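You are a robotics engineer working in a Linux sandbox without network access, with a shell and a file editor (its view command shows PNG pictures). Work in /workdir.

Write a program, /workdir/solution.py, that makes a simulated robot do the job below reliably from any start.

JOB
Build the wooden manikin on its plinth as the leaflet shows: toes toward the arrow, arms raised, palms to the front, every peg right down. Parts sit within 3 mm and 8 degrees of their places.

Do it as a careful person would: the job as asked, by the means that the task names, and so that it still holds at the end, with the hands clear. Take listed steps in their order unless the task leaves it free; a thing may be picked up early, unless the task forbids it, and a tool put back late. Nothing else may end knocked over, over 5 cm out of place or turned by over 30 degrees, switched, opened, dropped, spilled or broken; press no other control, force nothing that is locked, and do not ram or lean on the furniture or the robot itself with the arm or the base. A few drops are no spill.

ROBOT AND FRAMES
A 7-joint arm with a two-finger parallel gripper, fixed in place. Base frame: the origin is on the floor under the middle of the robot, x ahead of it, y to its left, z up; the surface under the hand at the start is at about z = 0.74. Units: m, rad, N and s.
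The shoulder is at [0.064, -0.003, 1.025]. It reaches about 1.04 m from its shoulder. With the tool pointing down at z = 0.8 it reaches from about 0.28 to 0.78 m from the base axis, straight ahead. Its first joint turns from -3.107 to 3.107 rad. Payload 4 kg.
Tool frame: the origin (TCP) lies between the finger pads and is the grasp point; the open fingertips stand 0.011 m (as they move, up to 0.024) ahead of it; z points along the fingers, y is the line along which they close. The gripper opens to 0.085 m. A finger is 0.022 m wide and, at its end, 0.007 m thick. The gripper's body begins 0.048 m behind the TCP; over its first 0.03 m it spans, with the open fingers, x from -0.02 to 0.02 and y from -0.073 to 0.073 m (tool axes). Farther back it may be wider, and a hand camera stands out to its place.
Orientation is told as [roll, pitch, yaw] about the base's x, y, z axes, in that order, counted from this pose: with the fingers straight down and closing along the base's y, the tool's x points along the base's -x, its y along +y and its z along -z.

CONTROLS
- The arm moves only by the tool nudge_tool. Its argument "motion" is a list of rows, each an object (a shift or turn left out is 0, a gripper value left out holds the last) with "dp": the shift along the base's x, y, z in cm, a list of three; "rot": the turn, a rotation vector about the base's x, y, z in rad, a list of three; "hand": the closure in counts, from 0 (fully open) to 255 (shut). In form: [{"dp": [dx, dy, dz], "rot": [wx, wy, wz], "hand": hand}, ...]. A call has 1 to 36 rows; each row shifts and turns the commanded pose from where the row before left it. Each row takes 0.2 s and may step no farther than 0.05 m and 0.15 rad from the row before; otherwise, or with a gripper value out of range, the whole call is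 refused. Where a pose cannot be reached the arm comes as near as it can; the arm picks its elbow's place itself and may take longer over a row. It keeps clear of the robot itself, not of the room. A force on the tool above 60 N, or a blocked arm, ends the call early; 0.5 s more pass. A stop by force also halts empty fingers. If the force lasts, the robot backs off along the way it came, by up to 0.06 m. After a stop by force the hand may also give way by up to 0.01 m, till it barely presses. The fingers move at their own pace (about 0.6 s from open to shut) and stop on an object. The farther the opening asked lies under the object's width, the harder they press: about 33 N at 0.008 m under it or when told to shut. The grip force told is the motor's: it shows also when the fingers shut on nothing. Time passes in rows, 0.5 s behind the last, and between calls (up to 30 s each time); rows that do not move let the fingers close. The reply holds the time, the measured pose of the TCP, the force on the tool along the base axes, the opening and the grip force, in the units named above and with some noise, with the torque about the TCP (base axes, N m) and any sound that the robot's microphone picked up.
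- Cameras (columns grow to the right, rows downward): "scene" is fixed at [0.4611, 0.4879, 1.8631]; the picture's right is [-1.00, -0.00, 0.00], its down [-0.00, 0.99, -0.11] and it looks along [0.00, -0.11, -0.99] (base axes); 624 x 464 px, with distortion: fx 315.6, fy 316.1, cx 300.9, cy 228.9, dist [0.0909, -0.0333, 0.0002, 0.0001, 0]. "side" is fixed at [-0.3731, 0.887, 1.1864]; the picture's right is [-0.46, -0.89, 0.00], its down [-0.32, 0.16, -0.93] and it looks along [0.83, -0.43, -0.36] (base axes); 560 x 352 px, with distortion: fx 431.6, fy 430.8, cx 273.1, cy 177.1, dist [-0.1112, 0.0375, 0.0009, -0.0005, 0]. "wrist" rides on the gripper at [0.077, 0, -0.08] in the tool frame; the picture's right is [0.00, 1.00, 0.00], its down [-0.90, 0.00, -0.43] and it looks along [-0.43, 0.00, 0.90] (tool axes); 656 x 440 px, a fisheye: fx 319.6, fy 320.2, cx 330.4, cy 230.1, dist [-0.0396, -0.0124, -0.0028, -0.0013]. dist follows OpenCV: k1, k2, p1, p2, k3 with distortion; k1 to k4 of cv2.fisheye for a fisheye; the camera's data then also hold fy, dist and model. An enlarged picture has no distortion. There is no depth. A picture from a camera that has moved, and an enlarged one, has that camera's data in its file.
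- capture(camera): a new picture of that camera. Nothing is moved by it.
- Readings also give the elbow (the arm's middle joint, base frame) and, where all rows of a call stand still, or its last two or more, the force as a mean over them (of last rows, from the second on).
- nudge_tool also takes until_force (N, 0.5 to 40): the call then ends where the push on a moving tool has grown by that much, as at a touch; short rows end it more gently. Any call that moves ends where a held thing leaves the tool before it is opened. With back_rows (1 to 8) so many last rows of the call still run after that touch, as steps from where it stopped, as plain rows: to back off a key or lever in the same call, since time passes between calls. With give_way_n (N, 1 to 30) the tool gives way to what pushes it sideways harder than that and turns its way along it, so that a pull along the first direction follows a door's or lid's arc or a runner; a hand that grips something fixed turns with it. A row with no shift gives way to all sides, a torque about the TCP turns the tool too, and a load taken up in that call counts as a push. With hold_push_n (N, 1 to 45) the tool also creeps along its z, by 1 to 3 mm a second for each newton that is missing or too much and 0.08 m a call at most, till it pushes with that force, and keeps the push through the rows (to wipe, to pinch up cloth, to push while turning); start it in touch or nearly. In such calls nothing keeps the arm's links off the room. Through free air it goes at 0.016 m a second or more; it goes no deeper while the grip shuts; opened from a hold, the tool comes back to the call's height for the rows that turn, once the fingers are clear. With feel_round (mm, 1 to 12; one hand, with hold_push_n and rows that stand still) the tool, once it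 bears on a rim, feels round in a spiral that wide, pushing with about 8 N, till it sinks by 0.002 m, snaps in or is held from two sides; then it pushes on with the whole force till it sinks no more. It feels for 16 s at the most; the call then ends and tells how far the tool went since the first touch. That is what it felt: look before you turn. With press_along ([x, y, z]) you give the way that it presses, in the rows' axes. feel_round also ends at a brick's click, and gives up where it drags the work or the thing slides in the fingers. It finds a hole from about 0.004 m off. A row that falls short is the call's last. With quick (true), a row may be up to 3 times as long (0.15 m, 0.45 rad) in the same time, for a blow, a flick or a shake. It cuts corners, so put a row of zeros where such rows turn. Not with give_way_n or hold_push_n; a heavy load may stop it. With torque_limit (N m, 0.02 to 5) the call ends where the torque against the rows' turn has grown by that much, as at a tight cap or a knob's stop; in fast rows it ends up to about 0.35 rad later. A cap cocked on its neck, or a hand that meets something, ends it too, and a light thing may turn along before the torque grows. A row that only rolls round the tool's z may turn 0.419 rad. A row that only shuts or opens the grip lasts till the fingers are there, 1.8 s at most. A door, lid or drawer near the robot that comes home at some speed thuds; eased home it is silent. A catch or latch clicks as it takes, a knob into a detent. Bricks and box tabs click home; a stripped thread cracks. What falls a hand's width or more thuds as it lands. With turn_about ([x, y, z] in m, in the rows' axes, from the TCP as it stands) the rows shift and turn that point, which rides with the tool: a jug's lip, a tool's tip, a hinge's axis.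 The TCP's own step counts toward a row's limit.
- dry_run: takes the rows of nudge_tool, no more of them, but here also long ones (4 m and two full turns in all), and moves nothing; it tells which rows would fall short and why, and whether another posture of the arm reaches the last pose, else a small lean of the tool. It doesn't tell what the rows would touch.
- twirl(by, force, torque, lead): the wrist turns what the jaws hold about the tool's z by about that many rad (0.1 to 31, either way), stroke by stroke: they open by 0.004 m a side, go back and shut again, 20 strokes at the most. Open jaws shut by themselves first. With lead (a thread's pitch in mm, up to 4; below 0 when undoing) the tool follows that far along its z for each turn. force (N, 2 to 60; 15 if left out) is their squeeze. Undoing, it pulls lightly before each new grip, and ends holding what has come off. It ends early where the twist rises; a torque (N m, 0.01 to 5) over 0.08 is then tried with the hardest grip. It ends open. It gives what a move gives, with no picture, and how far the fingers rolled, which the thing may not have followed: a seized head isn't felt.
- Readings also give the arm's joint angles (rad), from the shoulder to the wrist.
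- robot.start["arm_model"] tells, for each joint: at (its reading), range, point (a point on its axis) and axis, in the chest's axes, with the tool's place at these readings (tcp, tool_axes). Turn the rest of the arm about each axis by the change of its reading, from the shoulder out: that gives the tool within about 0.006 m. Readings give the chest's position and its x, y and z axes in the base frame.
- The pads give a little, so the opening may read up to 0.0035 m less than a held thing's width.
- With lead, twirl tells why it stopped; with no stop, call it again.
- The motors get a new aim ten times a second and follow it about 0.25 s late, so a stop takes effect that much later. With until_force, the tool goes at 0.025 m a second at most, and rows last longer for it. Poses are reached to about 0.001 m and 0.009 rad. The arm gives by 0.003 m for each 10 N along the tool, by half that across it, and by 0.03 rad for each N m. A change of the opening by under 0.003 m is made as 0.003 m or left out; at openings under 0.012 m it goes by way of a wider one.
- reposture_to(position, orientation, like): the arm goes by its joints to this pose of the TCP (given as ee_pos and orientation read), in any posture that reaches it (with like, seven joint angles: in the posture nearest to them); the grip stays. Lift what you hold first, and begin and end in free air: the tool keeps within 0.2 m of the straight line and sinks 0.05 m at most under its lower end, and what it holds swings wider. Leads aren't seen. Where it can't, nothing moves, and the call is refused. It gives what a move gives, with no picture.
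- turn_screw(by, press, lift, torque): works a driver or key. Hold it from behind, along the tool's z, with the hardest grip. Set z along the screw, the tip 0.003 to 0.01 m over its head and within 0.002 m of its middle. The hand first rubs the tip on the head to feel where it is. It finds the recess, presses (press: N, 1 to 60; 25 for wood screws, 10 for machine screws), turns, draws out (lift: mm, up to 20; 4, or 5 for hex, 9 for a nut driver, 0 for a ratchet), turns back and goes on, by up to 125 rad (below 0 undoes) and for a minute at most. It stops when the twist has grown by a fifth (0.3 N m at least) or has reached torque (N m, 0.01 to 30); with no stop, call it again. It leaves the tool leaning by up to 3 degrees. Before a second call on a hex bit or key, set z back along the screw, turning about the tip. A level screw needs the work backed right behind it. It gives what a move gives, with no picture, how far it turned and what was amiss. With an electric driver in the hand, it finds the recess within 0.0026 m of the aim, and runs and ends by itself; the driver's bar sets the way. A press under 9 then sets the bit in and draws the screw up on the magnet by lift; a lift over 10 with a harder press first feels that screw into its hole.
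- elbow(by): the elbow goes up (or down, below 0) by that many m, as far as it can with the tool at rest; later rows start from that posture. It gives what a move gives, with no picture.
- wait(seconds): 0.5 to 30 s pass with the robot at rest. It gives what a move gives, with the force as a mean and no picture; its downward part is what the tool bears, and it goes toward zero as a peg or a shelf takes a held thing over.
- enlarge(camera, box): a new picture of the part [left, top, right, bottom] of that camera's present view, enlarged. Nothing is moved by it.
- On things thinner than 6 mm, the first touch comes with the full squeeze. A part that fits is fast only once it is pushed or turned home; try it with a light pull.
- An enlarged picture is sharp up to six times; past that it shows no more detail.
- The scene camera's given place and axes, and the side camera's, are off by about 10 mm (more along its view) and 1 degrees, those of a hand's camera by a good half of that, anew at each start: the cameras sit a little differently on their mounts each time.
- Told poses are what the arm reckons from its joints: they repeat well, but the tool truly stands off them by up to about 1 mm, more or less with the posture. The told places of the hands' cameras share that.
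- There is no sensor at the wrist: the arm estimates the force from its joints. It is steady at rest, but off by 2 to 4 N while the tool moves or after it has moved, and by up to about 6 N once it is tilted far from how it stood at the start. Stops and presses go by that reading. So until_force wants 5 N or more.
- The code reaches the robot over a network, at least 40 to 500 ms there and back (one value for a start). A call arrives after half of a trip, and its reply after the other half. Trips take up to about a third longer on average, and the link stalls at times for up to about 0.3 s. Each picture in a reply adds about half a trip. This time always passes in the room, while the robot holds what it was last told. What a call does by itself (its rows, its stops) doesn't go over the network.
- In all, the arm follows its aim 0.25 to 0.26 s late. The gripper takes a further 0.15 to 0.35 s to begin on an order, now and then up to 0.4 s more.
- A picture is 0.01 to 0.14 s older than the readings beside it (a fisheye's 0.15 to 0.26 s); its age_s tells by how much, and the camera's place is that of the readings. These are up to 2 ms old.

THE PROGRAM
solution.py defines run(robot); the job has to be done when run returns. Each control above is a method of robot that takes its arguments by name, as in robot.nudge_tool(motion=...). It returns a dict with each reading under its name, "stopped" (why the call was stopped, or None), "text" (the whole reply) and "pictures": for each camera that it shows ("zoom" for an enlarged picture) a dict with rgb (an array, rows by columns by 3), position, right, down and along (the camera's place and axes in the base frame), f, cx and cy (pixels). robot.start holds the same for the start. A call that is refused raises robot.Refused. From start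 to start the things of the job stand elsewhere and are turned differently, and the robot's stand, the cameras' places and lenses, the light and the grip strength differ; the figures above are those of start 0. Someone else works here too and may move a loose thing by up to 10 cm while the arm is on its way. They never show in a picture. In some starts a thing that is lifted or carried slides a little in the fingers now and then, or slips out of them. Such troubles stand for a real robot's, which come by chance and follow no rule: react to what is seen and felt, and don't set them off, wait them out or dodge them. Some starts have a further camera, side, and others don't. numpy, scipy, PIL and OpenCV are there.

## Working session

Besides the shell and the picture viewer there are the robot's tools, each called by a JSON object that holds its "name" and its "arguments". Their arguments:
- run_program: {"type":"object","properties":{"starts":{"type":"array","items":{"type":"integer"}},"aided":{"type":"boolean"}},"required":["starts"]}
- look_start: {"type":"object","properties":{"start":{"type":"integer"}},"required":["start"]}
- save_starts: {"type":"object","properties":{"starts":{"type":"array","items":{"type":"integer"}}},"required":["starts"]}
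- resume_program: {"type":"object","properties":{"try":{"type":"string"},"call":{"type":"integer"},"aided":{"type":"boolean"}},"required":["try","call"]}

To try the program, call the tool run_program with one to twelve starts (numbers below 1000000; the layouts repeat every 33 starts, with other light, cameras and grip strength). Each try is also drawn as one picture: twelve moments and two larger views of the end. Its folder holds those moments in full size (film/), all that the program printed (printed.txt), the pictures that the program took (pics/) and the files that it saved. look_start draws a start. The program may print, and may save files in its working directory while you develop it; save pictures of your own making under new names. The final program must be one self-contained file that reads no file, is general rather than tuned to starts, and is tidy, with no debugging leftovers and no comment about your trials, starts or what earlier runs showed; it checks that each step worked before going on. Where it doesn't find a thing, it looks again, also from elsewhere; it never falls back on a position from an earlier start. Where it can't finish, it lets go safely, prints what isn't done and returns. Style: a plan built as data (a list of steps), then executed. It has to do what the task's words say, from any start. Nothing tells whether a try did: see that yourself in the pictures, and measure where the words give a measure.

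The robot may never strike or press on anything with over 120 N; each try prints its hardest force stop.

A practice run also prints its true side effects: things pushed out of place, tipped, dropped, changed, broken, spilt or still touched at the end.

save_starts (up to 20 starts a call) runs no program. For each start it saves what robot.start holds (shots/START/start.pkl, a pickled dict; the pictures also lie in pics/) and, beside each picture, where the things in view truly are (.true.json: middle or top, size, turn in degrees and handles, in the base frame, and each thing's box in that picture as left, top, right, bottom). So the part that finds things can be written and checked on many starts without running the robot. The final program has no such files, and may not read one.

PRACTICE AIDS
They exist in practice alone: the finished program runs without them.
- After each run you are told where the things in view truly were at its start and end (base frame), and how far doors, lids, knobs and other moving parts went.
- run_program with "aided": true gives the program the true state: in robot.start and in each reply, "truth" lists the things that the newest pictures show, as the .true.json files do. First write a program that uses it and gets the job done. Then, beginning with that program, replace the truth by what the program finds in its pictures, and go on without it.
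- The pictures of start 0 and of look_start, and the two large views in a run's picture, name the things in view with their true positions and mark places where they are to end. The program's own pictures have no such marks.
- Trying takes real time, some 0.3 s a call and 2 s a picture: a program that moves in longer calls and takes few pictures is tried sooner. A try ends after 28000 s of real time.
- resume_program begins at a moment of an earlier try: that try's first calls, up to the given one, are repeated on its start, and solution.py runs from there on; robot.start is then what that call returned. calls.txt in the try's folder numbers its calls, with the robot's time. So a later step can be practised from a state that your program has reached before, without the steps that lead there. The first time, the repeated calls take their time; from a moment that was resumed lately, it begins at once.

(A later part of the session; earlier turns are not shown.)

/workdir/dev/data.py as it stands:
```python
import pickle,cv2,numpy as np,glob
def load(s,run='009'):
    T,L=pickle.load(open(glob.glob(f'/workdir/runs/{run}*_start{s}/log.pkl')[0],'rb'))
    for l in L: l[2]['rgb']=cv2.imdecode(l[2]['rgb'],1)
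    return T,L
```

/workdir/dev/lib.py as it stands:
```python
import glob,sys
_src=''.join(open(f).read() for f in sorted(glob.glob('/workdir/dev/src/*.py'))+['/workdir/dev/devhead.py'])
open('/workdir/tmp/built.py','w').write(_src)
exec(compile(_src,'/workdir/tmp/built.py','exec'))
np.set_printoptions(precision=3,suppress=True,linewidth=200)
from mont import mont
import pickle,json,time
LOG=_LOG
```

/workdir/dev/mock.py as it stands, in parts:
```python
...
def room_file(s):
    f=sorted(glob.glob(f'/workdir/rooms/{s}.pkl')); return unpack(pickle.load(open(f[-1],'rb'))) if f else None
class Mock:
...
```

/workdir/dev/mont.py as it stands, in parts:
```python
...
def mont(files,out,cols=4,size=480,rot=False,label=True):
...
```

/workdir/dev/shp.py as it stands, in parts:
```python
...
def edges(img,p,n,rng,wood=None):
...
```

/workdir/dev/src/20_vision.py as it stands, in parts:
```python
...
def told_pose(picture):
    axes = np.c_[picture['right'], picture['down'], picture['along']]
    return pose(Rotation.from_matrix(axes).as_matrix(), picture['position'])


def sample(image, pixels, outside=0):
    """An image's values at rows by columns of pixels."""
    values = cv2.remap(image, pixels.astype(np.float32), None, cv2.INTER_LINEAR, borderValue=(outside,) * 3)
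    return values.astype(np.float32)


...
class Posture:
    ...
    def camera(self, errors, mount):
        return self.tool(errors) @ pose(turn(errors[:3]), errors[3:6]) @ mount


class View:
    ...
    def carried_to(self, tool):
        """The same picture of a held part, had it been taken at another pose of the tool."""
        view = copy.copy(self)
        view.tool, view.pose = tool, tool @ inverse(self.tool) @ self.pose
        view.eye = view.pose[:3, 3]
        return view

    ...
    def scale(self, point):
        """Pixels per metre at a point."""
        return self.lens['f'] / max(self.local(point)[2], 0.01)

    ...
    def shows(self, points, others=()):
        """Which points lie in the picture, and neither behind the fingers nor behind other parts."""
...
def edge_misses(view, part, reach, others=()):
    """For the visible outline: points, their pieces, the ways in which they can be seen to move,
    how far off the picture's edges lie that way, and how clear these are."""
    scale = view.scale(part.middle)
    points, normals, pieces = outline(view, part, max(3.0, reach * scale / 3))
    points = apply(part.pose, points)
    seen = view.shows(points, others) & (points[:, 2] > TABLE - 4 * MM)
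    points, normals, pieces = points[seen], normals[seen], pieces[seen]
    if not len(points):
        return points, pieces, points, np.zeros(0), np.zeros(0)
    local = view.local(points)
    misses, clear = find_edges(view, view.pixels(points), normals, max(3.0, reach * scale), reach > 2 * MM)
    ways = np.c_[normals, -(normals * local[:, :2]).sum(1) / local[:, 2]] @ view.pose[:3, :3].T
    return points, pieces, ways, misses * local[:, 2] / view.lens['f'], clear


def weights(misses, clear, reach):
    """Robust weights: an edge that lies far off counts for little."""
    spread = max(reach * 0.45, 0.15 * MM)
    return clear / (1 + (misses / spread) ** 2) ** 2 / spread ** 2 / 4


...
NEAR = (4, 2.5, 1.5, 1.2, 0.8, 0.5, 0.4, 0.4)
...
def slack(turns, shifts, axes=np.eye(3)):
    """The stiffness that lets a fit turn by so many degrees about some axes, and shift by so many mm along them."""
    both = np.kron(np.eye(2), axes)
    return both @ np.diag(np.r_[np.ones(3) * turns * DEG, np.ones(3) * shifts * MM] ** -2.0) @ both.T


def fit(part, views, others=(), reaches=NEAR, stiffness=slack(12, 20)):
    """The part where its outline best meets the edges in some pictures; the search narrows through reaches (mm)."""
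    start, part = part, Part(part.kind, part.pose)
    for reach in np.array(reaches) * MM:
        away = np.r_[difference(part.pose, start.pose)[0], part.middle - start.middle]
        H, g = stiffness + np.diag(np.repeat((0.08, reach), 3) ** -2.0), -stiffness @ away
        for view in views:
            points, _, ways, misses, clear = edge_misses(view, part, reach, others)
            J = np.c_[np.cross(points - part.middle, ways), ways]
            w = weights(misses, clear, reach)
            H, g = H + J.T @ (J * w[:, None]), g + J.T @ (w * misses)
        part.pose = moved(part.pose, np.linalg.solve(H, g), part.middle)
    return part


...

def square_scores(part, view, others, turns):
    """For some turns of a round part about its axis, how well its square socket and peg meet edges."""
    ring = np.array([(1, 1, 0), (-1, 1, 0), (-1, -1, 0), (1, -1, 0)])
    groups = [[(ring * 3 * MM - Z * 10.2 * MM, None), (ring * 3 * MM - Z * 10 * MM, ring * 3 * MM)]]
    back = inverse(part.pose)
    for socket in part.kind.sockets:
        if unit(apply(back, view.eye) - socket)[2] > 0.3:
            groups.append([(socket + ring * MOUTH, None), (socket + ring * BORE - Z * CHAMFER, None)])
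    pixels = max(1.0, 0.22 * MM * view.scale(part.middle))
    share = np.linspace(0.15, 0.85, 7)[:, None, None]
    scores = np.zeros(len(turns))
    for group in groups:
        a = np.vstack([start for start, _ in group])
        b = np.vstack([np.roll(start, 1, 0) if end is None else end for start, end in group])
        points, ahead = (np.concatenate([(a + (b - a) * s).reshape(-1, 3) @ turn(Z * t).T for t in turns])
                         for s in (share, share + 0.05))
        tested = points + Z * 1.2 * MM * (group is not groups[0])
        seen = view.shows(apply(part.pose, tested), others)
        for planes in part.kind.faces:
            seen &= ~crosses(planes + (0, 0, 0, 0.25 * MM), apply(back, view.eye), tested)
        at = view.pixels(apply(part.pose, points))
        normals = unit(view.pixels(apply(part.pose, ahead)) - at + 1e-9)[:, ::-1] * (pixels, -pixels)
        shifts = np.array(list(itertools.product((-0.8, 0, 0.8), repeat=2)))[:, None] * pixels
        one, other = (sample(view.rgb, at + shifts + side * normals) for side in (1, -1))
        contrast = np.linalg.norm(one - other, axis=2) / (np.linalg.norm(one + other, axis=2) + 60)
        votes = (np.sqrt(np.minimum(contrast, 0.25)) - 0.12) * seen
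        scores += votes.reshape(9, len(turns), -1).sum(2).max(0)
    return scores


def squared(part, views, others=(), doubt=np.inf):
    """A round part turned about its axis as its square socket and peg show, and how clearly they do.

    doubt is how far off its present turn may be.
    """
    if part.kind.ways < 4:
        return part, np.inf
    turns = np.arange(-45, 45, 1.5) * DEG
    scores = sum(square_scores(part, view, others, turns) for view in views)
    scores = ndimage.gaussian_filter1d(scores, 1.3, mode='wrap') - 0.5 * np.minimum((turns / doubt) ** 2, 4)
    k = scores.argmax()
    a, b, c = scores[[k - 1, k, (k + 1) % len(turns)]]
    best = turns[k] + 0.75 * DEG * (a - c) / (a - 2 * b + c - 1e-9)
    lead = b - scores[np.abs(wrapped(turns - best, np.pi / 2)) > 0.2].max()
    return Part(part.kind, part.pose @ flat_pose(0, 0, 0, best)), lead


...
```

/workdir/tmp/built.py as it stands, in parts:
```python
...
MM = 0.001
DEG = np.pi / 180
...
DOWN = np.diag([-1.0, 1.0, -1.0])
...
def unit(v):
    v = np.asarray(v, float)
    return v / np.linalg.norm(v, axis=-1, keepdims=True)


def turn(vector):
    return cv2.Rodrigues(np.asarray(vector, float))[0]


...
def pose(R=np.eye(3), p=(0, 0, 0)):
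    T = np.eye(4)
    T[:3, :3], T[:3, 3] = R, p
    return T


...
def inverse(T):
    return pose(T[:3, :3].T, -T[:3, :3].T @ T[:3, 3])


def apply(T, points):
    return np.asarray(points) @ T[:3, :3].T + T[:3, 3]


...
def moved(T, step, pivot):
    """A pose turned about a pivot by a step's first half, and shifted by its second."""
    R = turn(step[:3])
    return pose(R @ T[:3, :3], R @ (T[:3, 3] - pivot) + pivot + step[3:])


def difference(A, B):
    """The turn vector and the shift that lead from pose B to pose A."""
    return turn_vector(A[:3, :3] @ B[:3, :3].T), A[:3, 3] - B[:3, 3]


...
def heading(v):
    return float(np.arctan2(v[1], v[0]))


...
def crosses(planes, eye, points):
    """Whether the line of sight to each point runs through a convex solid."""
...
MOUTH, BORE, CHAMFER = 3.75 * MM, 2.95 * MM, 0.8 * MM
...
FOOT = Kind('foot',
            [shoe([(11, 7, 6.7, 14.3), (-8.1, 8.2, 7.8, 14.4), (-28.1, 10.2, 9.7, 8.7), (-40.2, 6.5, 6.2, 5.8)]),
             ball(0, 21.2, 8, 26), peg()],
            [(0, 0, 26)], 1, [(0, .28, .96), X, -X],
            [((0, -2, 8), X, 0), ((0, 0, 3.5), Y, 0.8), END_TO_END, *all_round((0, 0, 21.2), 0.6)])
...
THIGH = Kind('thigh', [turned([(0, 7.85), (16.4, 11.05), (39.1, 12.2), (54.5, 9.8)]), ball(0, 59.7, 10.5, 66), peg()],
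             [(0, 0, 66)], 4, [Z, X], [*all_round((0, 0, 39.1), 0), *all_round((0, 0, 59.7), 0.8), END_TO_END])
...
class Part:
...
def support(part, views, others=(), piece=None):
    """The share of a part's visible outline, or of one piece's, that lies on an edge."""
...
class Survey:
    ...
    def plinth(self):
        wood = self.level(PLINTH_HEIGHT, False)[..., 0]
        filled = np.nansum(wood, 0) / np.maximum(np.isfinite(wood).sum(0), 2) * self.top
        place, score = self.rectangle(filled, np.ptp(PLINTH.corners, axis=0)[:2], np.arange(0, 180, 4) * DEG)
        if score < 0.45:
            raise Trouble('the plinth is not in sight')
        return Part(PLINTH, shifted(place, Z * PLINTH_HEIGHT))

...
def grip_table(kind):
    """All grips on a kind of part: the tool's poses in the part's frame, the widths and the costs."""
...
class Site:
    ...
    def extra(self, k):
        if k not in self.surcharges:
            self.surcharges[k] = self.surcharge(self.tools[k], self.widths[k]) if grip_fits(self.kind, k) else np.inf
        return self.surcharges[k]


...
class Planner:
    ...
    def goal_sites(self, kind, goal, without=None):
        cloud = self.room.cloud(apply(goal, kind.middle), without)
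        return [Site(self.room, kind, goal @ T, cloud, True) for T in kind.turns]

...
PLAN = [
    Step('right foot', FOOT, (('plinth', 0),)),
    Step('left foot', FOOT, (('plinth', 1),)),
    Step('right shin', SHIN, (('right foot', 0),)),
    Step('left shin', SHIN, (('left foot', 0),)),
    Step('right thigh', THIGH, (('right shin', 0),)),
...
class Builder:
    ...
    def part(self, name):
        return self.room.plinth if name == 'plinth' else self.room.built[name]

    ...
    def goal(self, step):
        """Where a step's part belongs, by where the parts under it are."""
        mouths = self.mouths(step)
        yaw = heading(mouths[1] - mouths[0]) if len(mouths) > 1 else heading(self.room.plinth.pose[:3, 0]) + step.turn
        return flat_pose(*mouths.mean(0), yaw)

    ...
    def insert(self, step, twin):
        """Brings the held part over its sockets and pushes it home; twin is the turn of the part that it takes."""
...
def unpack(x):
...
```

View /workdir/tmp/a.png

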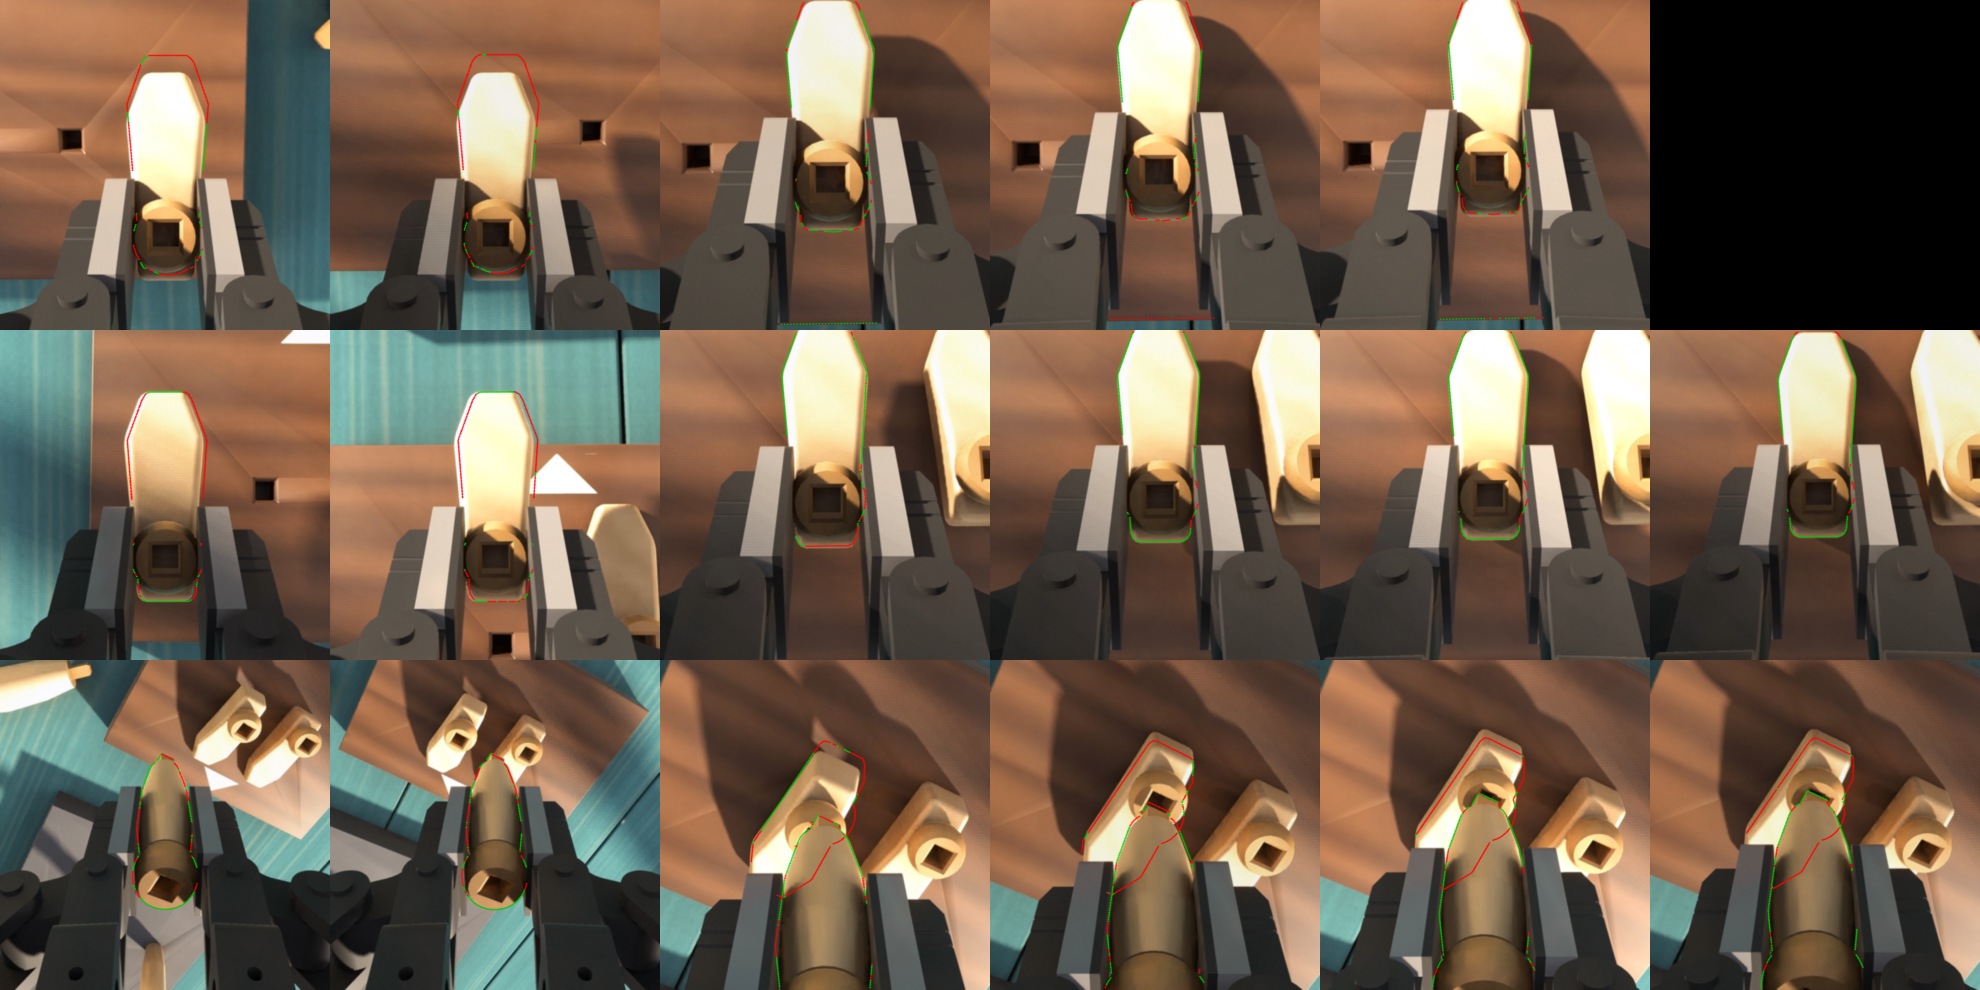

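```bash
cd /workdir; python3 - <<'E'
s=open('dev/src/20_vision.py').read()
s=s.replace('''def weights(misses, clear, reach):''','''SQUARE = np.array([(1, 1, 0), (-1, 1, 0), (-1, -1, 0), (1, -1, 0)])


def crease_votes(view, part, others, creases, turns, shifts, lift=0.0):
    """How well some straight creases of a part meet edges, for shifts in the picture by turns about its axis.

    The creases are (starts, ends); lift is how far above them the view has to be free.
    """
    starts, ends = creases
    share = np.linspace(0.15, 0.85, 7)[:, None, None]
    points, ahead = (np.concatenate([(starts + (ends - starts) * s).reshape(-1, 3) @ turn(Z * t).T for t in turns])
                     for s in (share, share + 0.05))
    seen = view.shows(apply(part.pose, points + Z * lift), others)
    for planes in part.kind.faces:
        seen &= ~crosses(planes + (0, 0, 0, 0.25 * MM), apply(inverse(part.pose), view.eye), points + Z * lift)
    pixels = max(1.0, 0.22 * MM * view.scale(part.middle))
    at = view.pixels(apply(part.pose, points))
    normals = unit(view.pixels(apply(part.pose, ahead)) - at + 1e-9)[:, ::-1] * (pixels, -pixels)
    one, other = (sample(view.rgb, at + shifts[:, None] * pixels + side * normals) for side in (1, -1))
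    contrast = np.linalg.norm(one - other, axis=2) / (np.linalg.norm(one + other, axis=2) + 60)
    votes = (np.sqrt(np.minimum(contrast, 0.25)) - 0.12) * seen
    return votes.reshape(len(shifts), len(turns), -1).sum(2), pixels


def socket_creases(socket):
    rings = [socket + SQUARE * MOUTH, socket + SQUARE * BORE - Z * CHAMFER]
    return np.vstack(rings), np.vstack([np.roll(ring, 1, 0) for ring in rings])


def facing_sockets(view, part):
    eye = apply(inverse(part.pose), view.eye)
    return [socket for socket in part.kind.sockets if unit(eye - socket)[2] > 0.3]


def socket_misses(view, part, reach, others):
    """Like edge_misses, for the middles of the sockets that face the camera."""
    n = int(np.clip(reach, 0.8 * MM, 2.5 * MM) / (0.15 * MM))
    shifts = np.dstack(np.meshgrid(*[np.arange(-n, n + 1) * 0.7] * 2)).reshape(-1, 2)
    found = []
    for socket in facing_sockets(view, part):
        votes, pixels = crease_votes(view, part, others, socket_creases(socket), [0], shifts, 1.2 * MM)
        votes = votes[:, 0]
        peak = np.maximum(votes - 0.85 * votes.max(), 1e-9) * (np.abs(shifts - shifts[votes.argmax()]).max(1) < 1.5)
        point = apply(part.pose, socket)
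        local = view.local(point)
        ways = np.c_[np.eye(2), -local[:2] / local[2]] @ view.pose[:3, :3].T
        misses = np.average(shifts, 0, peak) * pixels / view.scale(point)
        found += [np.r_[point, way, miss, 30 * np.clip(votes.max() / 4 - 1.25, 0, 1)] for way, miss in zip(ways, misses)]
    found = np.reshape(found, (-1, 8))
    return found[:, :3], None, found[:, 3:6], found[:, 6], found[:, 7]


def weights(misses, clear, reach):''')
s=s.replace('''def fit(part, views, others=(), reaches=NEAR, stiffness=slack(12, 20)):
    """The part where its outline best meets the edges in some pictures; the search narrows through reaches (mm)."""
''','''def fit(part, views, others=(), reaches=NEAR, stiffness=slack(12, 20), sockets=False):
    """The part where its outline, and its sockets if asked, best meet the edges in some pictures.

    The search narrows through reaches (mm).
    """
''')
s=s.replace('''        for view in views:
            points, _, ways, misses, clear = edge_misses(view, part, reach, others)
            J = np.c_[np.cross(points - part.middle, ways), ways]
            w = weights(misses, clear, reach)
            H, g''','''        for view, measure in itertools.product(views, [edge_misses] + [socket_misses] * (sockets and reach < 3 * MM)):
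            points, _, ways, misses, clear = measure(view, part, reach, others)
            J = np.c_[np.cross(points - part.middle, ways), ways]
            w = weights(misses, clear, reach)
            H, g''')
a=s.index('def square_scores'); b=s.index('def squared')
s=s[:a]+'''def square_scores(part, view, others, turns):
    """For some turns of a round part about its axis, how well its square socket and peg meet edges."""
    root = SQUARE * 3 * MM
    tip = root - Z * 10.1 * MM
    groups = [((np.vstack([tip, tip]), np.vstack([np.roll(tip, 1, 0), root])), 0.0)]
    groups += [(socket_creases(socket), 1.2 * MM) for socket in facing_sockets(view, part)]
    shifts = np.array(list(itertools.product((-0.8, 0, 0.8), repeat=2)))
    return sum(crease_votes(view, part, others, creases, turns, shifts, lift)[0].max(0) for creases, lift in groups)


'''+s[b:]
open('dev/src/20_vision.py','w').write(s)
E
sed -i 's/seen = view.shows(points, others) & (points\[:, 2\] > TABLE - 4 \* MM)/&/' dev/src/20_vision.py
cat > tmp/s1.py <<'E'
import sys; sys.path.insert(0,'/workdir/dev')
from dv import *
import glob
ims=[]
for f in sorted(glob.glob('/workdir/runs/016_start[049]/k*insert.pkl')):
    name,parents,trail,sockets,in_hand=unpack(pickle.load(open(f,'rb')))
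    o=[]
    for v,held in sockets:
        for p in parents[:1]:
            v.hiding=[held]
            _,_,w,m,c=socket_misses(v,p,2.5*MM,())
            o+=['%5.2f %5.2f c%2.0f'%(a*1e3,b*1e3,cc) for a,b,cc in zip(m[::2],m[1::2],c[::2]) if cc>0][:1] or ['      --       ']
    held=trail[0][0]; T=trail[0][1].tool
    for v in in_hand:
        v=v.carried_to(T)
        _,_,w,m,c=socket_misses(v,held,2.5*MM,())
        o+=['| %5.2f %5.2f c%2.0f'%(a*1e3,b*1e3,cc) for a,b,cc in zip(m[::2],m[1::2],c[::2])][:1]
    print(f[18:24],'%-16s'%name,*o)
E
python3 tmp/s1.py
```

```text
start0 right foot        0.05  0.05 c30 -0.09  0.13 c30 | -0.10  0.40 c30 | -0.46  0.39 c30
start0 left foot         0.31  0.23 c30 -3.82 -3.32 c 0 |  0.24  0.52 c30 | -0.11  0.44 c30
start0 left foot        -0.10  0.16 c30 -3.77 -3.45 c 4 | -0.21  0.31 c30 |  0.19  0.20 c30
start0 right shin        0.03 -0.07 c30 -0.12  0.15 c30 | -0.02  0.09 c30 | -0.22  0.24 c30
start0 left shin        -0.31 -0.08 c30  0.15  0.13 c30 | -0.12 -0.04 c23 |  0.13  0.19 c22
start0 right thigh            --        -0.04 -0.07 c30 |  0.16 -0.15 c30 |  0.30  0.06 c30
start4 right foot       -0.46 -0.39 c30 -0.08 -0.12 c30 | -0.47  1.79 c13 | -0.62 -2.16 c22
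start4 left foot         0.35  4.20 c11 -0.42 -0.10 c30 |  0.26  0.06 c30 |  0.03  0.06 c30
start4 right shin             --              --        | -0.05  0.13 c30 |  0.06  0.08 c30
start4 left shin         0.04  0.08 c30 -0.20  0.10 c30 |  0.45  0.07 c30 |  0.06  0.18 c30
start4 right thigh       0.04 -0.44 c30 -0.48  0.07 c30 |  0.02  0.33 c30 | -0.04 -0.07 c30
start4 left thigh             --        -0.20  0.83 c30 | -0.15 -0.12 c30 |  0.18  0.10 c30
start4 hips             -0.11 -0.11 c30 -0.13  0.08 c30 |  0.01  0.30 c30 | -0.01  0.24 c30
start4 chest            -0.14  0.19 c30 -0.01 -0.38 c30 | -0.13  0.27 c30 |  0.09 -0.00 c30
start4 head             -0.32  0.07 c30 -0.41 -0.12 c30
start4 right upper arm  -0.07  0.22 c30 -0.02  0.13 c30 | -0.56 -0.03 c30 |  0.02 -0.02 c30
start4 left upper arm   -0.11  0.11 c30  0.02  0.07 c30 |  0.09  0.55 c30 | -0.08  0.03 c30
start4 right forearm    -0.04  0.16 c30 -0.20  0.13 c30 |  0.11 -0.03 c26 |  0.41 -0.07 c26
start4 left forearm     -0.08  0.16 c30 -0.07  0.04 c30 | -0.01  0.03 c30 |  0.10  0.03 c30
start4 right hand       -0.03  0.06 c30  0.10  0.08 c30
start4 left hand        -0.08  0.03 c30  0.25  0.25 c30
start9 right foot       -0.34  0.54 c30 -0.20  0.08 c30 | -0.44  2.01 c30 | -0.50  1.77 c30
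start9 left foot         0.03  0.00 c30  0.18  0.13 c30 | -0.12  0.11 c26 | -0.58 -0.26 c27
start9 right shin       -0.23 -0.19 c30 -0.03 -0.18 c30 | -0.30  0.35 c30 | -0.02  0.19 c30
start9 left shin        -0.08 -0.10 c30  0.10  0.18 c30 | -0.15  0.06 c30 | -0.02  0.19 c30
start9 right thigh      -0.17 -0.28 c30  0.17 -0.18 c30 | -0.26  0.12 c30 | -0.11 -0.03 c30
start9 left thigh       -0.10 -0.11 c30 -0.07 -0.05 c30 | -0.02  0.19 c30 |  0.08  0.17 c30
start9 hips              0.04  0.01 c30  0.39  0.47 c30 | -0.17 -0.33 c30 | -0.00 -0.42 c30
start9 chest            -0.09  0.01 c30  0.00  0.04 c30 |  0.08  0.63 c30 |  0.34  0.44 c30
start9 head             -0.10 -0.00 c30  0.01 -0.01 c30
start9 right upper arm   0.21  0.10 c30  0.02 -0.02 c30 |  0.28  0.05 c30 | -0.14  0.06 c30
start9 left upper arm   -0.10 -0.02 c30 -0.03  0.08 c30 | -0.01  0.12 c30 | -0.14  0.40 c30
start9 right forearm     0.14 -0.18 c30  0.08 -0.04 c30 |  0.09  0.07 c20 |  0.06  0.18 c16
start9 left forearm      0.06  0.15 c30 -0.11  0.09 c30 |  0.16  0.22 c20 | -0.07  0.62 c23
start9 right hand        0.06 -0.09 c30 -0.04  0.05 c30
start9 left hand         0.01  0.07 c30  0.08 -0.18 c30
```

```bash
cd /workdir; cat > tmp/s2.py <<'E'
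import sys; sys.path.insert(0,'/workdir/dev')
from dv import *
import glob
M=[];H=[]
for f in sorted(glob.glob('/workdir/runs/016_start4/k*insert.pkl')):
    name,parents,trail,sockets,in_hand=unpack(pickle.load(open(f,'rb')))
    for v in [s[0] for s in sockets]+in_hand+[t[1] for t in trail]: M.append(v.mount)
    H.append([(round(v.lens['cx'],1),round(v.lens['cy'],1),round(v.lens['f'])) for v in in_hand])
D=np.array([np.r_[difference(m,M[0])] for m in M]); print(D.std(0)*1e3, len(M)); print(H[:3]); print(v.lens, v.posture.told)
ims=[]
for s in (0,4,9):
  for f in sorted(glob.glob(f'/workdir/runs/016_start{s}/k*insert.pkl'))[:3]:
    name,parents,trail,sockets,in_hand=unpack(pickle.load(open(f,'rb')))
    if 'foot' not in name: continue
    tool=in_hand[-1].tool; before=sockets[-1][1]; views=[v.carried_to(tool) for v in in_hand]
    for so in (False,True):
        starts=[Part(FOOT,moved(before.pose,np.r_[tool[:3,1]*a*DEG,0,0,0],apply(tool,Z*.012))) for a in (0,-8,8,-16,16)]
        for p in starts[:5 if so else 1]:
            q=fit(p,views,(),NEAR,slack((3,10,4),(4,.6,4),tool[:3,:3]),so)
            m=np.concatenate([socket_misses(v,q,1*MM,())[3] for v in views]); c=[socket_misses(v,q,1*MM,())[4][0] for v in views]
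            print(s,name,so,(q.middle-before.middle)@tool[:3,:3]*1e3,difference(q.pose,before.pose)[0]@tool[:3,:3]/DEG,'%.2f'%support(q,views),m*1e3,np.round(c))
E
python3 tmp/s2.py | cut -c1-420
```

```text
[0.982 0.942 0.667 0.267 0.259 0.168] 119
[[(323.5, 264.7, 1130), (323.5, 264.7, 1130)], [(323.0, 255.0, 1208), (323.0, 255.0, 1208)], [(324.3, 188.1, 788), (324.3, 188.1, 788)]]
{'position': array([ 0.49 , -0.069,  1.196]), 'right': array([-0.021, -1.   , -0.01 ]), 'down': array([-0.903,  0.015,  0.428]), 'along': array([-0.428,  0.018, -0.904]), 'f': 1092.5, 'cx': 323.5, 'cy': 182.9, 'age_s': 0.229} [[ 1.    -0.023  0.004  0.414]
 [-0.023 -1.     0.011 -0.067]
 [ 0.004 -0.011 -1.     1.115]
 [ 0.     0.     0.     1.   ]]
0 right foot False [-0.827 -0.099  1.084] [ 0.496 -1.19   1.182] 0.57 [-0.585  0.78  -0.78   0.78 ] [30. 30.]Traceback (most recent call last):
  File "/workdir/tmp/s2.py", line 19, in <module>
    q=fit(p,views,(),NEAR,slack((3,10,4),(4,.6,4),tool[:3,:3]),so)
  File "/workdir/tmp/built.py", line 614, in fit
    for view, measure in itertools.product(views, [edge_misses] + [socket_misses] * (sockets and reach < 3 * MM)):
                                                                  ~~~~~~~~~~~~~~~~^~~~~~~~~~~~~~~~~~~~~~~~~~~~~~
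TypeError: can't multiply sequence by non-int of type 'numpy.bool'
```

```bash
cd /workdir; sed -i 's/\[socket_misses\] \* (sockets and reach < 3 \* MM))/[socket_misses] * int(sockets and reach < 3 * MM))/' dev/src/20_vision.py; sed -n 400,406p runs/016_start4/calls.txt | cut -c1-300; grep -n "enlarge" -A3 dev/base.py | head -20; cat > tmp/s3.py <<'E'
import sys; sys.path.insert(0,'/workdir/dev')
from dv import *
import glob
np.set_printoptions(precision=5)
for f in sorted(glob.glob('/workdir/runs/016_start4/k*insert.pkl'))[:6]:
    name,parents,trail,sockets,in_hand=unpack(pickle.load(open(f,'rb')))
    for (a,_),b in zip(sockets,in_hand):
        print(np.r_[difference(told_pose(a.lens),told_pose(b.lens))]*1e3, a.mount[:3,3]*1e3, a.lens['age_s'],b.lens['age_s'])
print(a.lens['position'],a.lens['right'],a.posture.told[:3,3],Rotation.from_matrix(a.posture.told[:3,:3]@DOWN).as_euler('xyz'))
E
python3 tmp/s3.py; python3 tmp/s2.py | tail -n +7| cut -c1-160
```

```text
400 702.6 s nudge_tool
401 708.4 s nudge_tool
402 709.6 s wait
403 709.8 s enlarge
404 712.8 s nudge_tool
405 713.7 s nudge_tool
406 714.6 s nudge_tool
[-0.00117 -0.05881 -0.0492   0.       0.       0.     ] [ 77.07581  -0.37817 -79.79628] 0.234 0.242
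[ 0.05038  0.09799 -0.00882  0.       0.      -0.1    ] [ 76.98625  -0.47042 -80.23613] 0.241 0.252
[0.00082 0.09983 0.00409 0.      0.      0.     ] [ 77.34182  -0.03345 -79.83446] 0.227 0.247
[-0.00127 -0.09618 -0.05352  0.       0.1      0.1    ] [ 77.40306  -0.3807  -79.84887] 0.237 0.258
[-0.03958 -0.02127 -0.       0.       0.       0.     ] [ 76.81609   0.40924 -80.29359] 0.25 0.237
[-0.06437  0.01111 -0.07302  0.       0.       0.     ] [ 76.69598   0.25132 -80.08422] 0.234 0.254
[0. 0. 0. 0. 0. 0.] [ 76.68631   0.42643 -80.05353] 0.228 0.226
[-0.0009  -0.04506  0.       0.       0.       0.1    ] [ 76.55839  -0.04021 -80.25336] 0.235 0.245
[-0.06945  0.00053  0.00053  0.       0.       0.     ] [ 77.08392   0.35077 -80.36601] 0.254 0.241
[-0.00085 -0.09135 -0.0219   0.       0.       0.     ] [ 77.33616   0.34364 -79.93435] 0.227 0.247
[-0.03646 -0.00958  0.       0.       0.       0.     ] [ 77.08196  -0.20772 -80.17623] 0.232 0.243
[-0.02327  0.1678  -0.00451  0.       0.       0.     ] [ 76.90164   0.20782 -79.98159] 0.243 0.231
[ 0.4676 -0.0087  1.038 ] [-0.9726 -0.2327 -0.0048] [ 0.4814 -0.0633  0.9424] [-0.023  1.298  1.782]
0 right foot False [-0.827 -0.099  1.084] [ 0.496 -1.19   1.182] 0.57 [-0.585  0.78  -0.78   0.78 ] [30. 30.]
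0 right foot True [ 0.485 -0.486 -0.896] [-0.036  0.266  0.715] 0.67 [ 0.042  0.012 -0.309  0.005] [30. 30.]
0 right foot True [-1.906 -0.284 -2.777] [-1.401 -6.738  1.142] 0.30 [ 0.116  0.002 -0.242 -0.07 ] [30. 30.]
0 right foot True [ 2.05  -0.344  0.955] [-0.652  5.925  0.744] 0.27 [ 0.126  0.022 -0.239  0.03 ] [30. 30.]
0 right foot True [-2.599 -0.283 -4.336] [ -1.249 -15.224   0.909] 0.27 [ 0.115 -0.005 -0.241 -0.001] [30. 30.]
0 right foot True [ 4.586 -0.143  3.163] [-1.286 13.358  0.833] 0.31 [ 0.156 -0.001 -0.195  0.   ] [30. 30.]
0 left foot False [ 0.368 -0.261  0.076] [ 0.576 -0.367  0.416] 0.72 [-0.212  0.459 -0.543  0.352] [30. 30.]
0 left foot True [ 0.893 -0.329 -0.628] [-0.615  0.529 -0.021] 0.73 [ 0.315  0.06  -0.024 -0.051] [30. 30.]
0 left foot True [-1.991 -0.25  -1.701] [-1.395 -7.197  0.66 ] 0.30 [ 0.339  0.029  0.004 -0.038] [30. 30.]
0 left foot True [ 0.476 -0.031  1.482] [-0.37   3.077 -0.817] 0.50 [ 0.199  0.045 -0.133 -0.064] [30. 30.]
0 left foot True [-5.495 -0.45  -3.26 ] [ -0.181 -15.052  -0.111] 0.29 [ 0.193  0.065 -0.108 -0.059] [28. 24.]
0 left foot True [5.549 0.236 3.029] [-2.181 13.801  2.696] 0.17 [ 0.042  0.05  -0.318 -0.046] [30. 30.]
0 left foot False [ 0.412 -0.087 -0.258] [-1.004  1.012 -0.372] 0.71 [-0.07   0.076  0.338 -0.02 ] [30. 30.]
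0 left foot True [ 0.449 -0.081 -0.295] [-1.101  1.107 -0.43 ] 0.71 [-0.017  0.06   0.376 -0.056] [30. 30.]
0 left foot True [-0.904 -0.628 -1.306] [-0.384 -3.282  0.824] 0.35 [-0.008  0.036  0.382 -0.017] [30. 30.]
0 left foot True [0.09  0.28  1.271] [-0.464  3.019 -1.417] 0.55 [-0.313  0.045  0.105 -0.067] [30. 30.]
0 left foot True [-5.551 -0.341 -3.349] [ -0.506 -14.339  -0.592] 0.30 [-0.037  0.056  0.373 -0.073] [30. 27.]
0 left foot True [ 5.341 -0.054  2.73 ] [ 0.115 14.629 -0.638] 0.14 [-0.188  0.048  0.23  -0.051] [30. 30.]
4 right foot False [-3.086 -0.396  0.121] [ 1.214 -5.708  0.479] 0.60 [-0.582  0.778 -0.685 -0.113] [2. 0.]
4 right foot True [-3.368 -0.479  0.381] [-0.013 -6.44   0.27 ] 0.64 [-0.063  0.763 -0.179 -0.744] [0. 0.]
4 right foot True [-2.467 -0.528 -0.289] [ -0.696 -16.367  -0.68 ] 0.82 [ 0.026  0.011 -0.014 -0.491] [30. 30.]
4 right foot True [-0.209 -0.371 -1.835] [ 0.039 10.542 -1.781] 0.41 [-0.288  0.012  0.147  0.364] [19. 18.]
4 right foot True [-2.521 -0.531 -0.211] [ -0.668 -16.383  -0.596] 0.80 [ 0.03   0.014 -0.011 -0.485] [30. 30.]
4 right foot True [ 2.05  -0.417 -3.861] [-0.528 14.366  0.153] 0.36 [ 0.242  0.001 -0.032  0.361] [17. 19.]
4 left foot False [ 0.139 -0.756 -0.229] [0.985 0.137 0.251] 0.80 [ 0.033  0.101 -0.222  0.1  ] [30. 30.]
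4 left foot True [ 0.046 -0.771 -0.105] [0.746 0.476 0.062] 0.80 [ 0.108 -0.001 -0.12   0.001] [30. 30.]
4 left foot True [-2.665 -0.519  0.327] [ 0.241 -6.121  0.472] 0.40 [ 0.062  0.005 -0.161 -0.002] [30. 30.]
4 left foot True [ 1.408 -0.44   1.704] [0.059 6.526 1.492] 0.33 [ 0.067 -0.343 -0.16  -0.335] [30. 30.]
4 left foot True [-6.576 -0.394 -0.163] [ -0.309 -16.581  -2.173] 0.28 [ 0.148 -0.002 -0.098 -0.001] [29. 30.]
4 left foot True [ 5.999 -0.739 -2.847] [ 0.819 15.049  0.98 ] 0.43 [ 0.235  0.028  0.002 -0.798] [30. 30.]
9 right foot False [-1.183 -0.218 -0.075] [-0.008 -0.504  0.747] 0.65 [-0.461  0.439 -0.561  0.199] [30. 30.]
9 right foot True [-1.052 -0.34  -0.415] [-1.252 -0.039  0.723] 0.68 [ 0.05   0.093 -0.048 -0.092] [30. 30.]
9 right foot True [-0.634 -0.154 -1.27 ] [-1.016 -0.482 -0.32 ] 0.60 [ 0.045  0.092 -0.033 -0.132] [30. 30.]
9 right foot True [ 1.854 -0.047  2.092] [-0.58   8.639 -1.312] 0.32 [ 0.053  0.093 -0.054 -0.131] [30. 30.]
9 right foot True [-2.649  0.031 -6.534] [ -1.322 -11.69   -0.92 ] 0.37 [ 0.04   0.115 -0.027 -0.084] [30. 30.]
9 right foot True [ 4.996 -0.453  3.023] [ 0.283 15.655 -0.965] 0.44 [ 0.047  0.078 -0.045 -0.069] [30. 30.]
9 left foot False [0.098 1.208 0.084] [-2.37  -0.103 -0.093] 0.78 [-0.047 -0.178  0.068  0.025] [28. 29.]
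9 left foot True [0.143 1.212 0.033] [-2.29  -0.275 -0.052] 0.77 [-0.066 -0.114  0.047  0.067] [27. 30.]
9 left foot True [-2.644  0.081 -0.67 ] [ 0.444 -8.48   3.68 ] 0.36 [-0.037 -0.06   0.064  0.13 ] [30. 30.]
9 left foot True [ 3.05   0.027 -0.751] [0.766 5.93  4.082] 0.27 [0.105 0.252 0.186 0.424] [26. 29.]
9 left foot True [-6.026  0.169 -2.165] [  0.3   -20.314   1.16 ] 0.18 [-0.048 -0.092  0.072  0.078] [22. 25.]
9 left foot True [ 7.348 -0.224 -2.134] [ 0.376 13.944  0.376] 0.21 [-0.059 -0.142  0.027  0.028] [24. 23.]
```

```bash
cd /workdir; cat > tmp/s3.py <<'E'
import sys; sys.path.insert(0,'/workdir/dev')
from dv import *
import glob
np.set_printoptions(precision=2)
for s in (4,9):
  W=[];B=[];M0=None
  for f in sorted(glob.glob(f'/workdir/runs/016_start{s}/k*insert.pkl')):
    name,parents,trail,sockets,in_hand=unpack(pickle.load(open(f,'rb')))
    vs=[x[0] for x in sockets]+[t[1] for t in trail]
    if M0 is None: M0=vs[0].mount
    # error of tool reading against picture, base axes
    D=np.array([np.r_[difference(v.posture.told,told_pose(v.lens)@inverse(M0))] for v in vs])*1e3
    Dt=np.array([np.r_[difference(v.mount,M0)] for v in vs])*1e3
    W.append(Dt.std(0,ddof=1)); B.append(Dt.mean(0))
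    if s==4: print('%-16s'%name,Dt.mean(0),Dt.std(0,ddof=1),'%4.0f'%(heading(vs[-1].tool[:3,0])/DEG))
  print('within',np.mean(W,0),'between',np.std(B,0))
E
python3 tmp/s3.py; sed -n 1,40p dev/base.py | cut -c1-160; ls runs/00*/ | head -40 | tr '\n' ' '
```

```text
right foot       [ 0.3  -0.22  0.46 -0.09 -0.03 -0.28] [0.22 0.86 0.4  0.12 0.05 0.23]   90
left foot        [ 0.95 -0.62  1.03  0.12  0.17 -0.19] [0.76 0.34 0.56 0.15 0.19 0.12]   89
right shin       [-2.53 -0.74  0.85 -0.35  0.76 -0.16] [1.07 0.85 0.8  0.2  0.23 0.32]  -64
left shin        [-0.81 -1.58  0.56 -0.45  0.41 -0.29] [0.52 0.51 0.55 0.12 0.21 0.09]    0
right thigh      [-0.85 -0.12 -0.32  0.04  0.61 -0.39] [0.59 0.39 0.3  0.11 0.13 0.17]  -89
left thigh       [-0.55 -0.42 -0.05 -0.14  0.48 -0.29] [0.88 0.62 0.25 0.14 0.23 0.09]  -82
hips             [-0.81 -1.71 -0.12 -0.27  0.24 -0.48] [0.78 0.72 0.49 0.14 0.06 0.14]   -2
chest            [-0.4  -1.57  1.05 -0.44  0.41 -0.37] [0.34 0.79 0.46 0.24 0.13 0.1 ]   -2
head             [ 0.05 -0.34  1.12 -0.2   0.06 -0.42] [0.86 0.54 0.29 0.25 0.18 0.1 ]   73
right upper arm  [-0.63 -1.82  0.47 -0.29  0.34 -0.43] [0.68 0.6  0.48 0.17 0.2  0.11]   -2
left upper arm   [-0.51 -1.99  0.58 -0.44  0.27 -0.37] [0.71 0.62 0.17 0.19 0.18 0.08]   -1
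right forearm    [ 0.32 -1.74  1.61 -0.12  0.11 -0.35] [0.24 0.37 0.27 0.14 0.13 0.11]   58
left forearm     [-0.61  0.32  0.69  0.11  0.18 -0.37] [0.69 0.62 0.62 0.19 0.17 0.2 ]  133
right hand       [-0.68 -1.35 -0.1  -0.55  0.18 -0.39] [0.52 0.44 0.48 0.14 0.08 0.18]   -2
left hand        [-1.55 -2.16  0.15 -0.4   0.23 -0.31] [0.22 0.68 0.16 0.24 0.21 0.16]   -1
within [0.61 0.6  0.42 0.17 0.16 0.15] between [0.79 0.77 0.53 0.21 0.2  0.09]
within [0.6  0.48 0.48 0.16 0.17 0.19] between [0.71 0.58 0.46 0.26 0.38 0.16]
import numpy as np, cv2, pickle, time
from scipy.spatial.transform import Rotation as Rot
R0=np.diag([-1.,1.,-1.])
def rv(v): return cv2.Rodrigues(np.asarray(v,float))[0]
def logR(R): return Rot.from_matrix(R).as_rotvec()
def Rz(a): return rv([0,0,a])
def unit(v): v=np.asarray(v,float); return v/np.linalg.norm(v)
def ori2R(o): return Rot.from_euler('xyz',o).as_matrix()@R0
def R2ori(R): return Rot.from_matrix(R@R0.T).as_euler('xyz')
CAMP=np.array([.077,0,-.08])
class Kin:
    def __init__(s,start):
        m=start['arm_model']; s.q0=np.array(m['at']); s.rng=np.array(m['range']); 
        C=np.array(start['chest axes']).T; c=np.array(start['chest position'])
        s.pt=np.array(m['point'])@C.T+c; s.ax=np.array(m['axis'])@C.T; s.ax/=np.linalg.norm(s.ax,axis=1)[:,None]
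        s.p0=C@np.array(m['tcp'])+c; s.R0=Rot.from_matrix(C@np.array(m['tool_axes']).T).as_matrix()
    def fk(s,q,full=False):
        R=np.eye(3); t=np.zeros(3); P=[];A=[]
        for i in range(7):
            P.append(R@s.pt[i]+t); A.append(R@s.ax[i])
            Q=rv(s.ax[i]*(q[i]-s.q0[i])); t=t+R@(s.pt[i]-Q@s.pt[i]); R=R@Q
        p=R@s.p0+t; Rt=R@s.R0
        return (p,Rt,np.array(P),np.array(A)) if full else (p,Rt)
    def ik(s,p,R,q,it=80):
        q=np.array(q,float)
        for k in range(it):
            pp,RR,P,A=s.fk(q,True)
            e=np.r_[p-pp,logR(R@RR.T)*.3]
            if np.linalg.norm(e)<1e-4: return q
            J=np.vstack([np.cross(A,pp-P).T,A.T*.3])
            d=J.T@np.linalg.solve(J@J.T+1e-4*np.eye(6),e)
            d*=min(1,.3/np.abs(d).max())
            q=np.clip(q+d,s.rng[:,0]+.03,s.rng[:,1]-.03)
        return None
    def solve(s,p,R,near=None):
        az=np.arctan2(p[1],p[0]-.06); best=None
        for q3 in (0,.7,-.7):
          for q5,q6 in((0,1.1),(1.5,1.2),(-1.5,1.2),(0,-.6)):
            for q7 in(0,2,-2):
                q=s.ik(p,R,[az+q3*.5,.5,q3,1.6,q5,q6,q7],40)
runs/004_start3/: calls.txt film film.png pics printed.txt solution.py  runs/005_start3/: calls.txt film film.png pics printed.txt solution.py  runs/006_start3/: calls.txt film film.png pics printed.txt solution.py  runs/007_start3/: calls.txt film film.png log.pkl pics printed.txt solution.py v_00_plinth_top.png v_01_plinth_s1.png v_02_hips_s0.png v_03_hips_s1.png v_04_chest_s0.png v_05_chest_s1.png v_06_head_top.png v_07_head_s1.png 
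```

```bash
cd /workdir; ls runs/016_start4/pics | wc -l; awk '{print $4}' runs/016_start4/calls.txt | sort | uniq -c; du -sh runs; df -h /workdir | tail -1; cat > tmp/p2.py <<'E'
import os; os.environ['OMP_NUM_THREADS']=os.environ['OPENBLAS_NUM_THREADS']='1'
import sys; sys.path.insert(0,'/workdir/dev')
from mock import *
LOG[0]=sys.stdout
def builder(s):
    robot=Mock(s); B=Builder(robot); R=room_file(s)
    for k in ('table','edges','leaflet','trays','plinth','loose'): setattr(B.room,k,R[k])
    B.room.unknown_height=0
    return B
if __name__=='__main__':
  for s in map(int,sys.argv[1:]):
    B=builder(s); room=B.room; print('start',s,room.plinth.pose[:3,3],heading(room.plinth.pose[:3,0])/DEG)
    for step in PLAN[:4]:
        room.loose.remove(next(p for p in room.loose if p.kind is step.kind)); room.built[step.name]=Part(step.kind,B.goal(step))
    for other in (None,0,1):
      for j in (0,1):
        if other==j: continue
        room.built={k:v for k,v in room.built.items() if 'thigh' not in k}
        if other is not None: room.built[PLAN[4+other].name]=Part(THIGH,B.goal(PLAN[4+other]))
        G=B.planner.goal_sites(THIGH,B.goal(PLAN[4+j]))[0]; own=grip_table(THIGH)[2]
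        tilt=np.round(np.arccos(np.clip(-G.tools[:,2,2],-1,1))/DEG); out=[]
        for t in (30,45,60,75):
            ks=[k for k in np.flatnonzero((tilt==t)&np.isfinite(G.costs)) if np.isfinite(G.extra(k))]
            out.append((t,int(((tilt==t)&np.isfinite(G.costs)).sum()),len(ks),round(min([own[k]+G.costs[k]+G.extra(k) for k in ks],default=9),2)))
        print(other,j,out)
E
python3 tmp/p2.py 0 3
```

```text
466
      9 capture
    221 enlarge
    376 nudge_tool
     66 reposture_to
    200 wait
1.5G	runs
/dev/vda        252G  3.0G   79G   4% /
start 0 [0.457 0.453 0.76 ] -39.57060730777578
None 0 [(30, 514, 514, np.float64(0.23)), (45, 360, 328, np.float64(0.45)), (60, 360, 324, np.float64(0.5)), (75, 228, 192, np.float64(0.78))]
None 1 [(30, 509, 509, np.float64(0.23)), (45, 402, 366, np.float64(0.45)), (60, 334, 302, np.float64(0.5)), (75, 267, 222, np.float64(0.78))]
0 1 [(30, 509, 238, np.float64(0.23)), (45, 402, 156, np.float64(0.52)), (60, 334, 144, np.float64(0.5)), (75, 267, 99, np.float64(0.82))]
1 0 [(30, 514, 242, np.float64(0.23)), (45, 360, 156, np.float64(0.45)), (60, 360, 144, np.float64(0.64)), (75, 228, 90, np.float64(1.01))]
start 3 [ 0.504 -0.092  0.76 ] 167.17977283944418
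None 0 [(30, 674, 674, np.float64(0.23)), (45, 504, 466, np.float64(0.45)), (60, 354, 318, np.float64(0.5)), (75, 233, 192, np.float64(0.95))]
None 1 [(30, 702, 702, np.float64(0.23)), (45, 472, 436, np.float64(0.45)), (60, 337, 304, np.float64(0.51)), (75, 216, 180, np.float64(0.93))]
0 1 [(30, 702, 167, np.float64(0.79)), (45, 472, 56, np.float64(1.27)), (60, 337, 46, np.float64(1.95)), (75, 216, 45, np.float64(2.76))]
1 0 [(30, 674, 156, np.float64(0.86)), (45, 504, 20, np.float64(2.1)), (60, 354, 0, 9), (75, 233, 0, 9)]
```

```bash
cd /workdir; cat > tmp/room.py <<'E'
import sys; sys.path.insert(0,'/workdir/dev')
from dv import *
import glob
def room_picture(R,size=900):
    im=np.full((size,size,3),255,np.uint8); c=R['plinth'].pose[:2,3]; k=size/1.1
    f=lambda P:np.round((np.c_[-(P[:,1]-c[1]),-(P[:,0]-c[0])]*k+size/2)).astype(np.int32)
    for t in R['trays']:
        for q in f(t): cv2.circle(im,tuple(map(int,q)),1,(120,120,120),-1)
    if R['leaflet'] is not None: cv2.polylines(im,[cv2.convexHull(f(R['leaflet']))],True,(255,0,0),1)
    for p in [R['plinth']]+R['loose']:
        for piece in p.pieces: cv2.polylines(im,[cv2.convexHull(f(piece))],True,(0,100,255),1)
    cv2.circle(im,tuple(map(int,f(np.zeros((1,2)))[0])),30,(0,0,0),1)
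    return im
if __name__=='__main__':
    mont([room_picture(unpack(pickle.load(open(f,'rb')))) for f in sys.argv[1:]],'/workdir/tmp/a.png',min(3,len(sys.argv)-1),800 if len(sys.argv)<4 else 660)
E
python3 tmp/room.py rooms/0.pkl rooms/3.pkl
```

```text
(no output)
```

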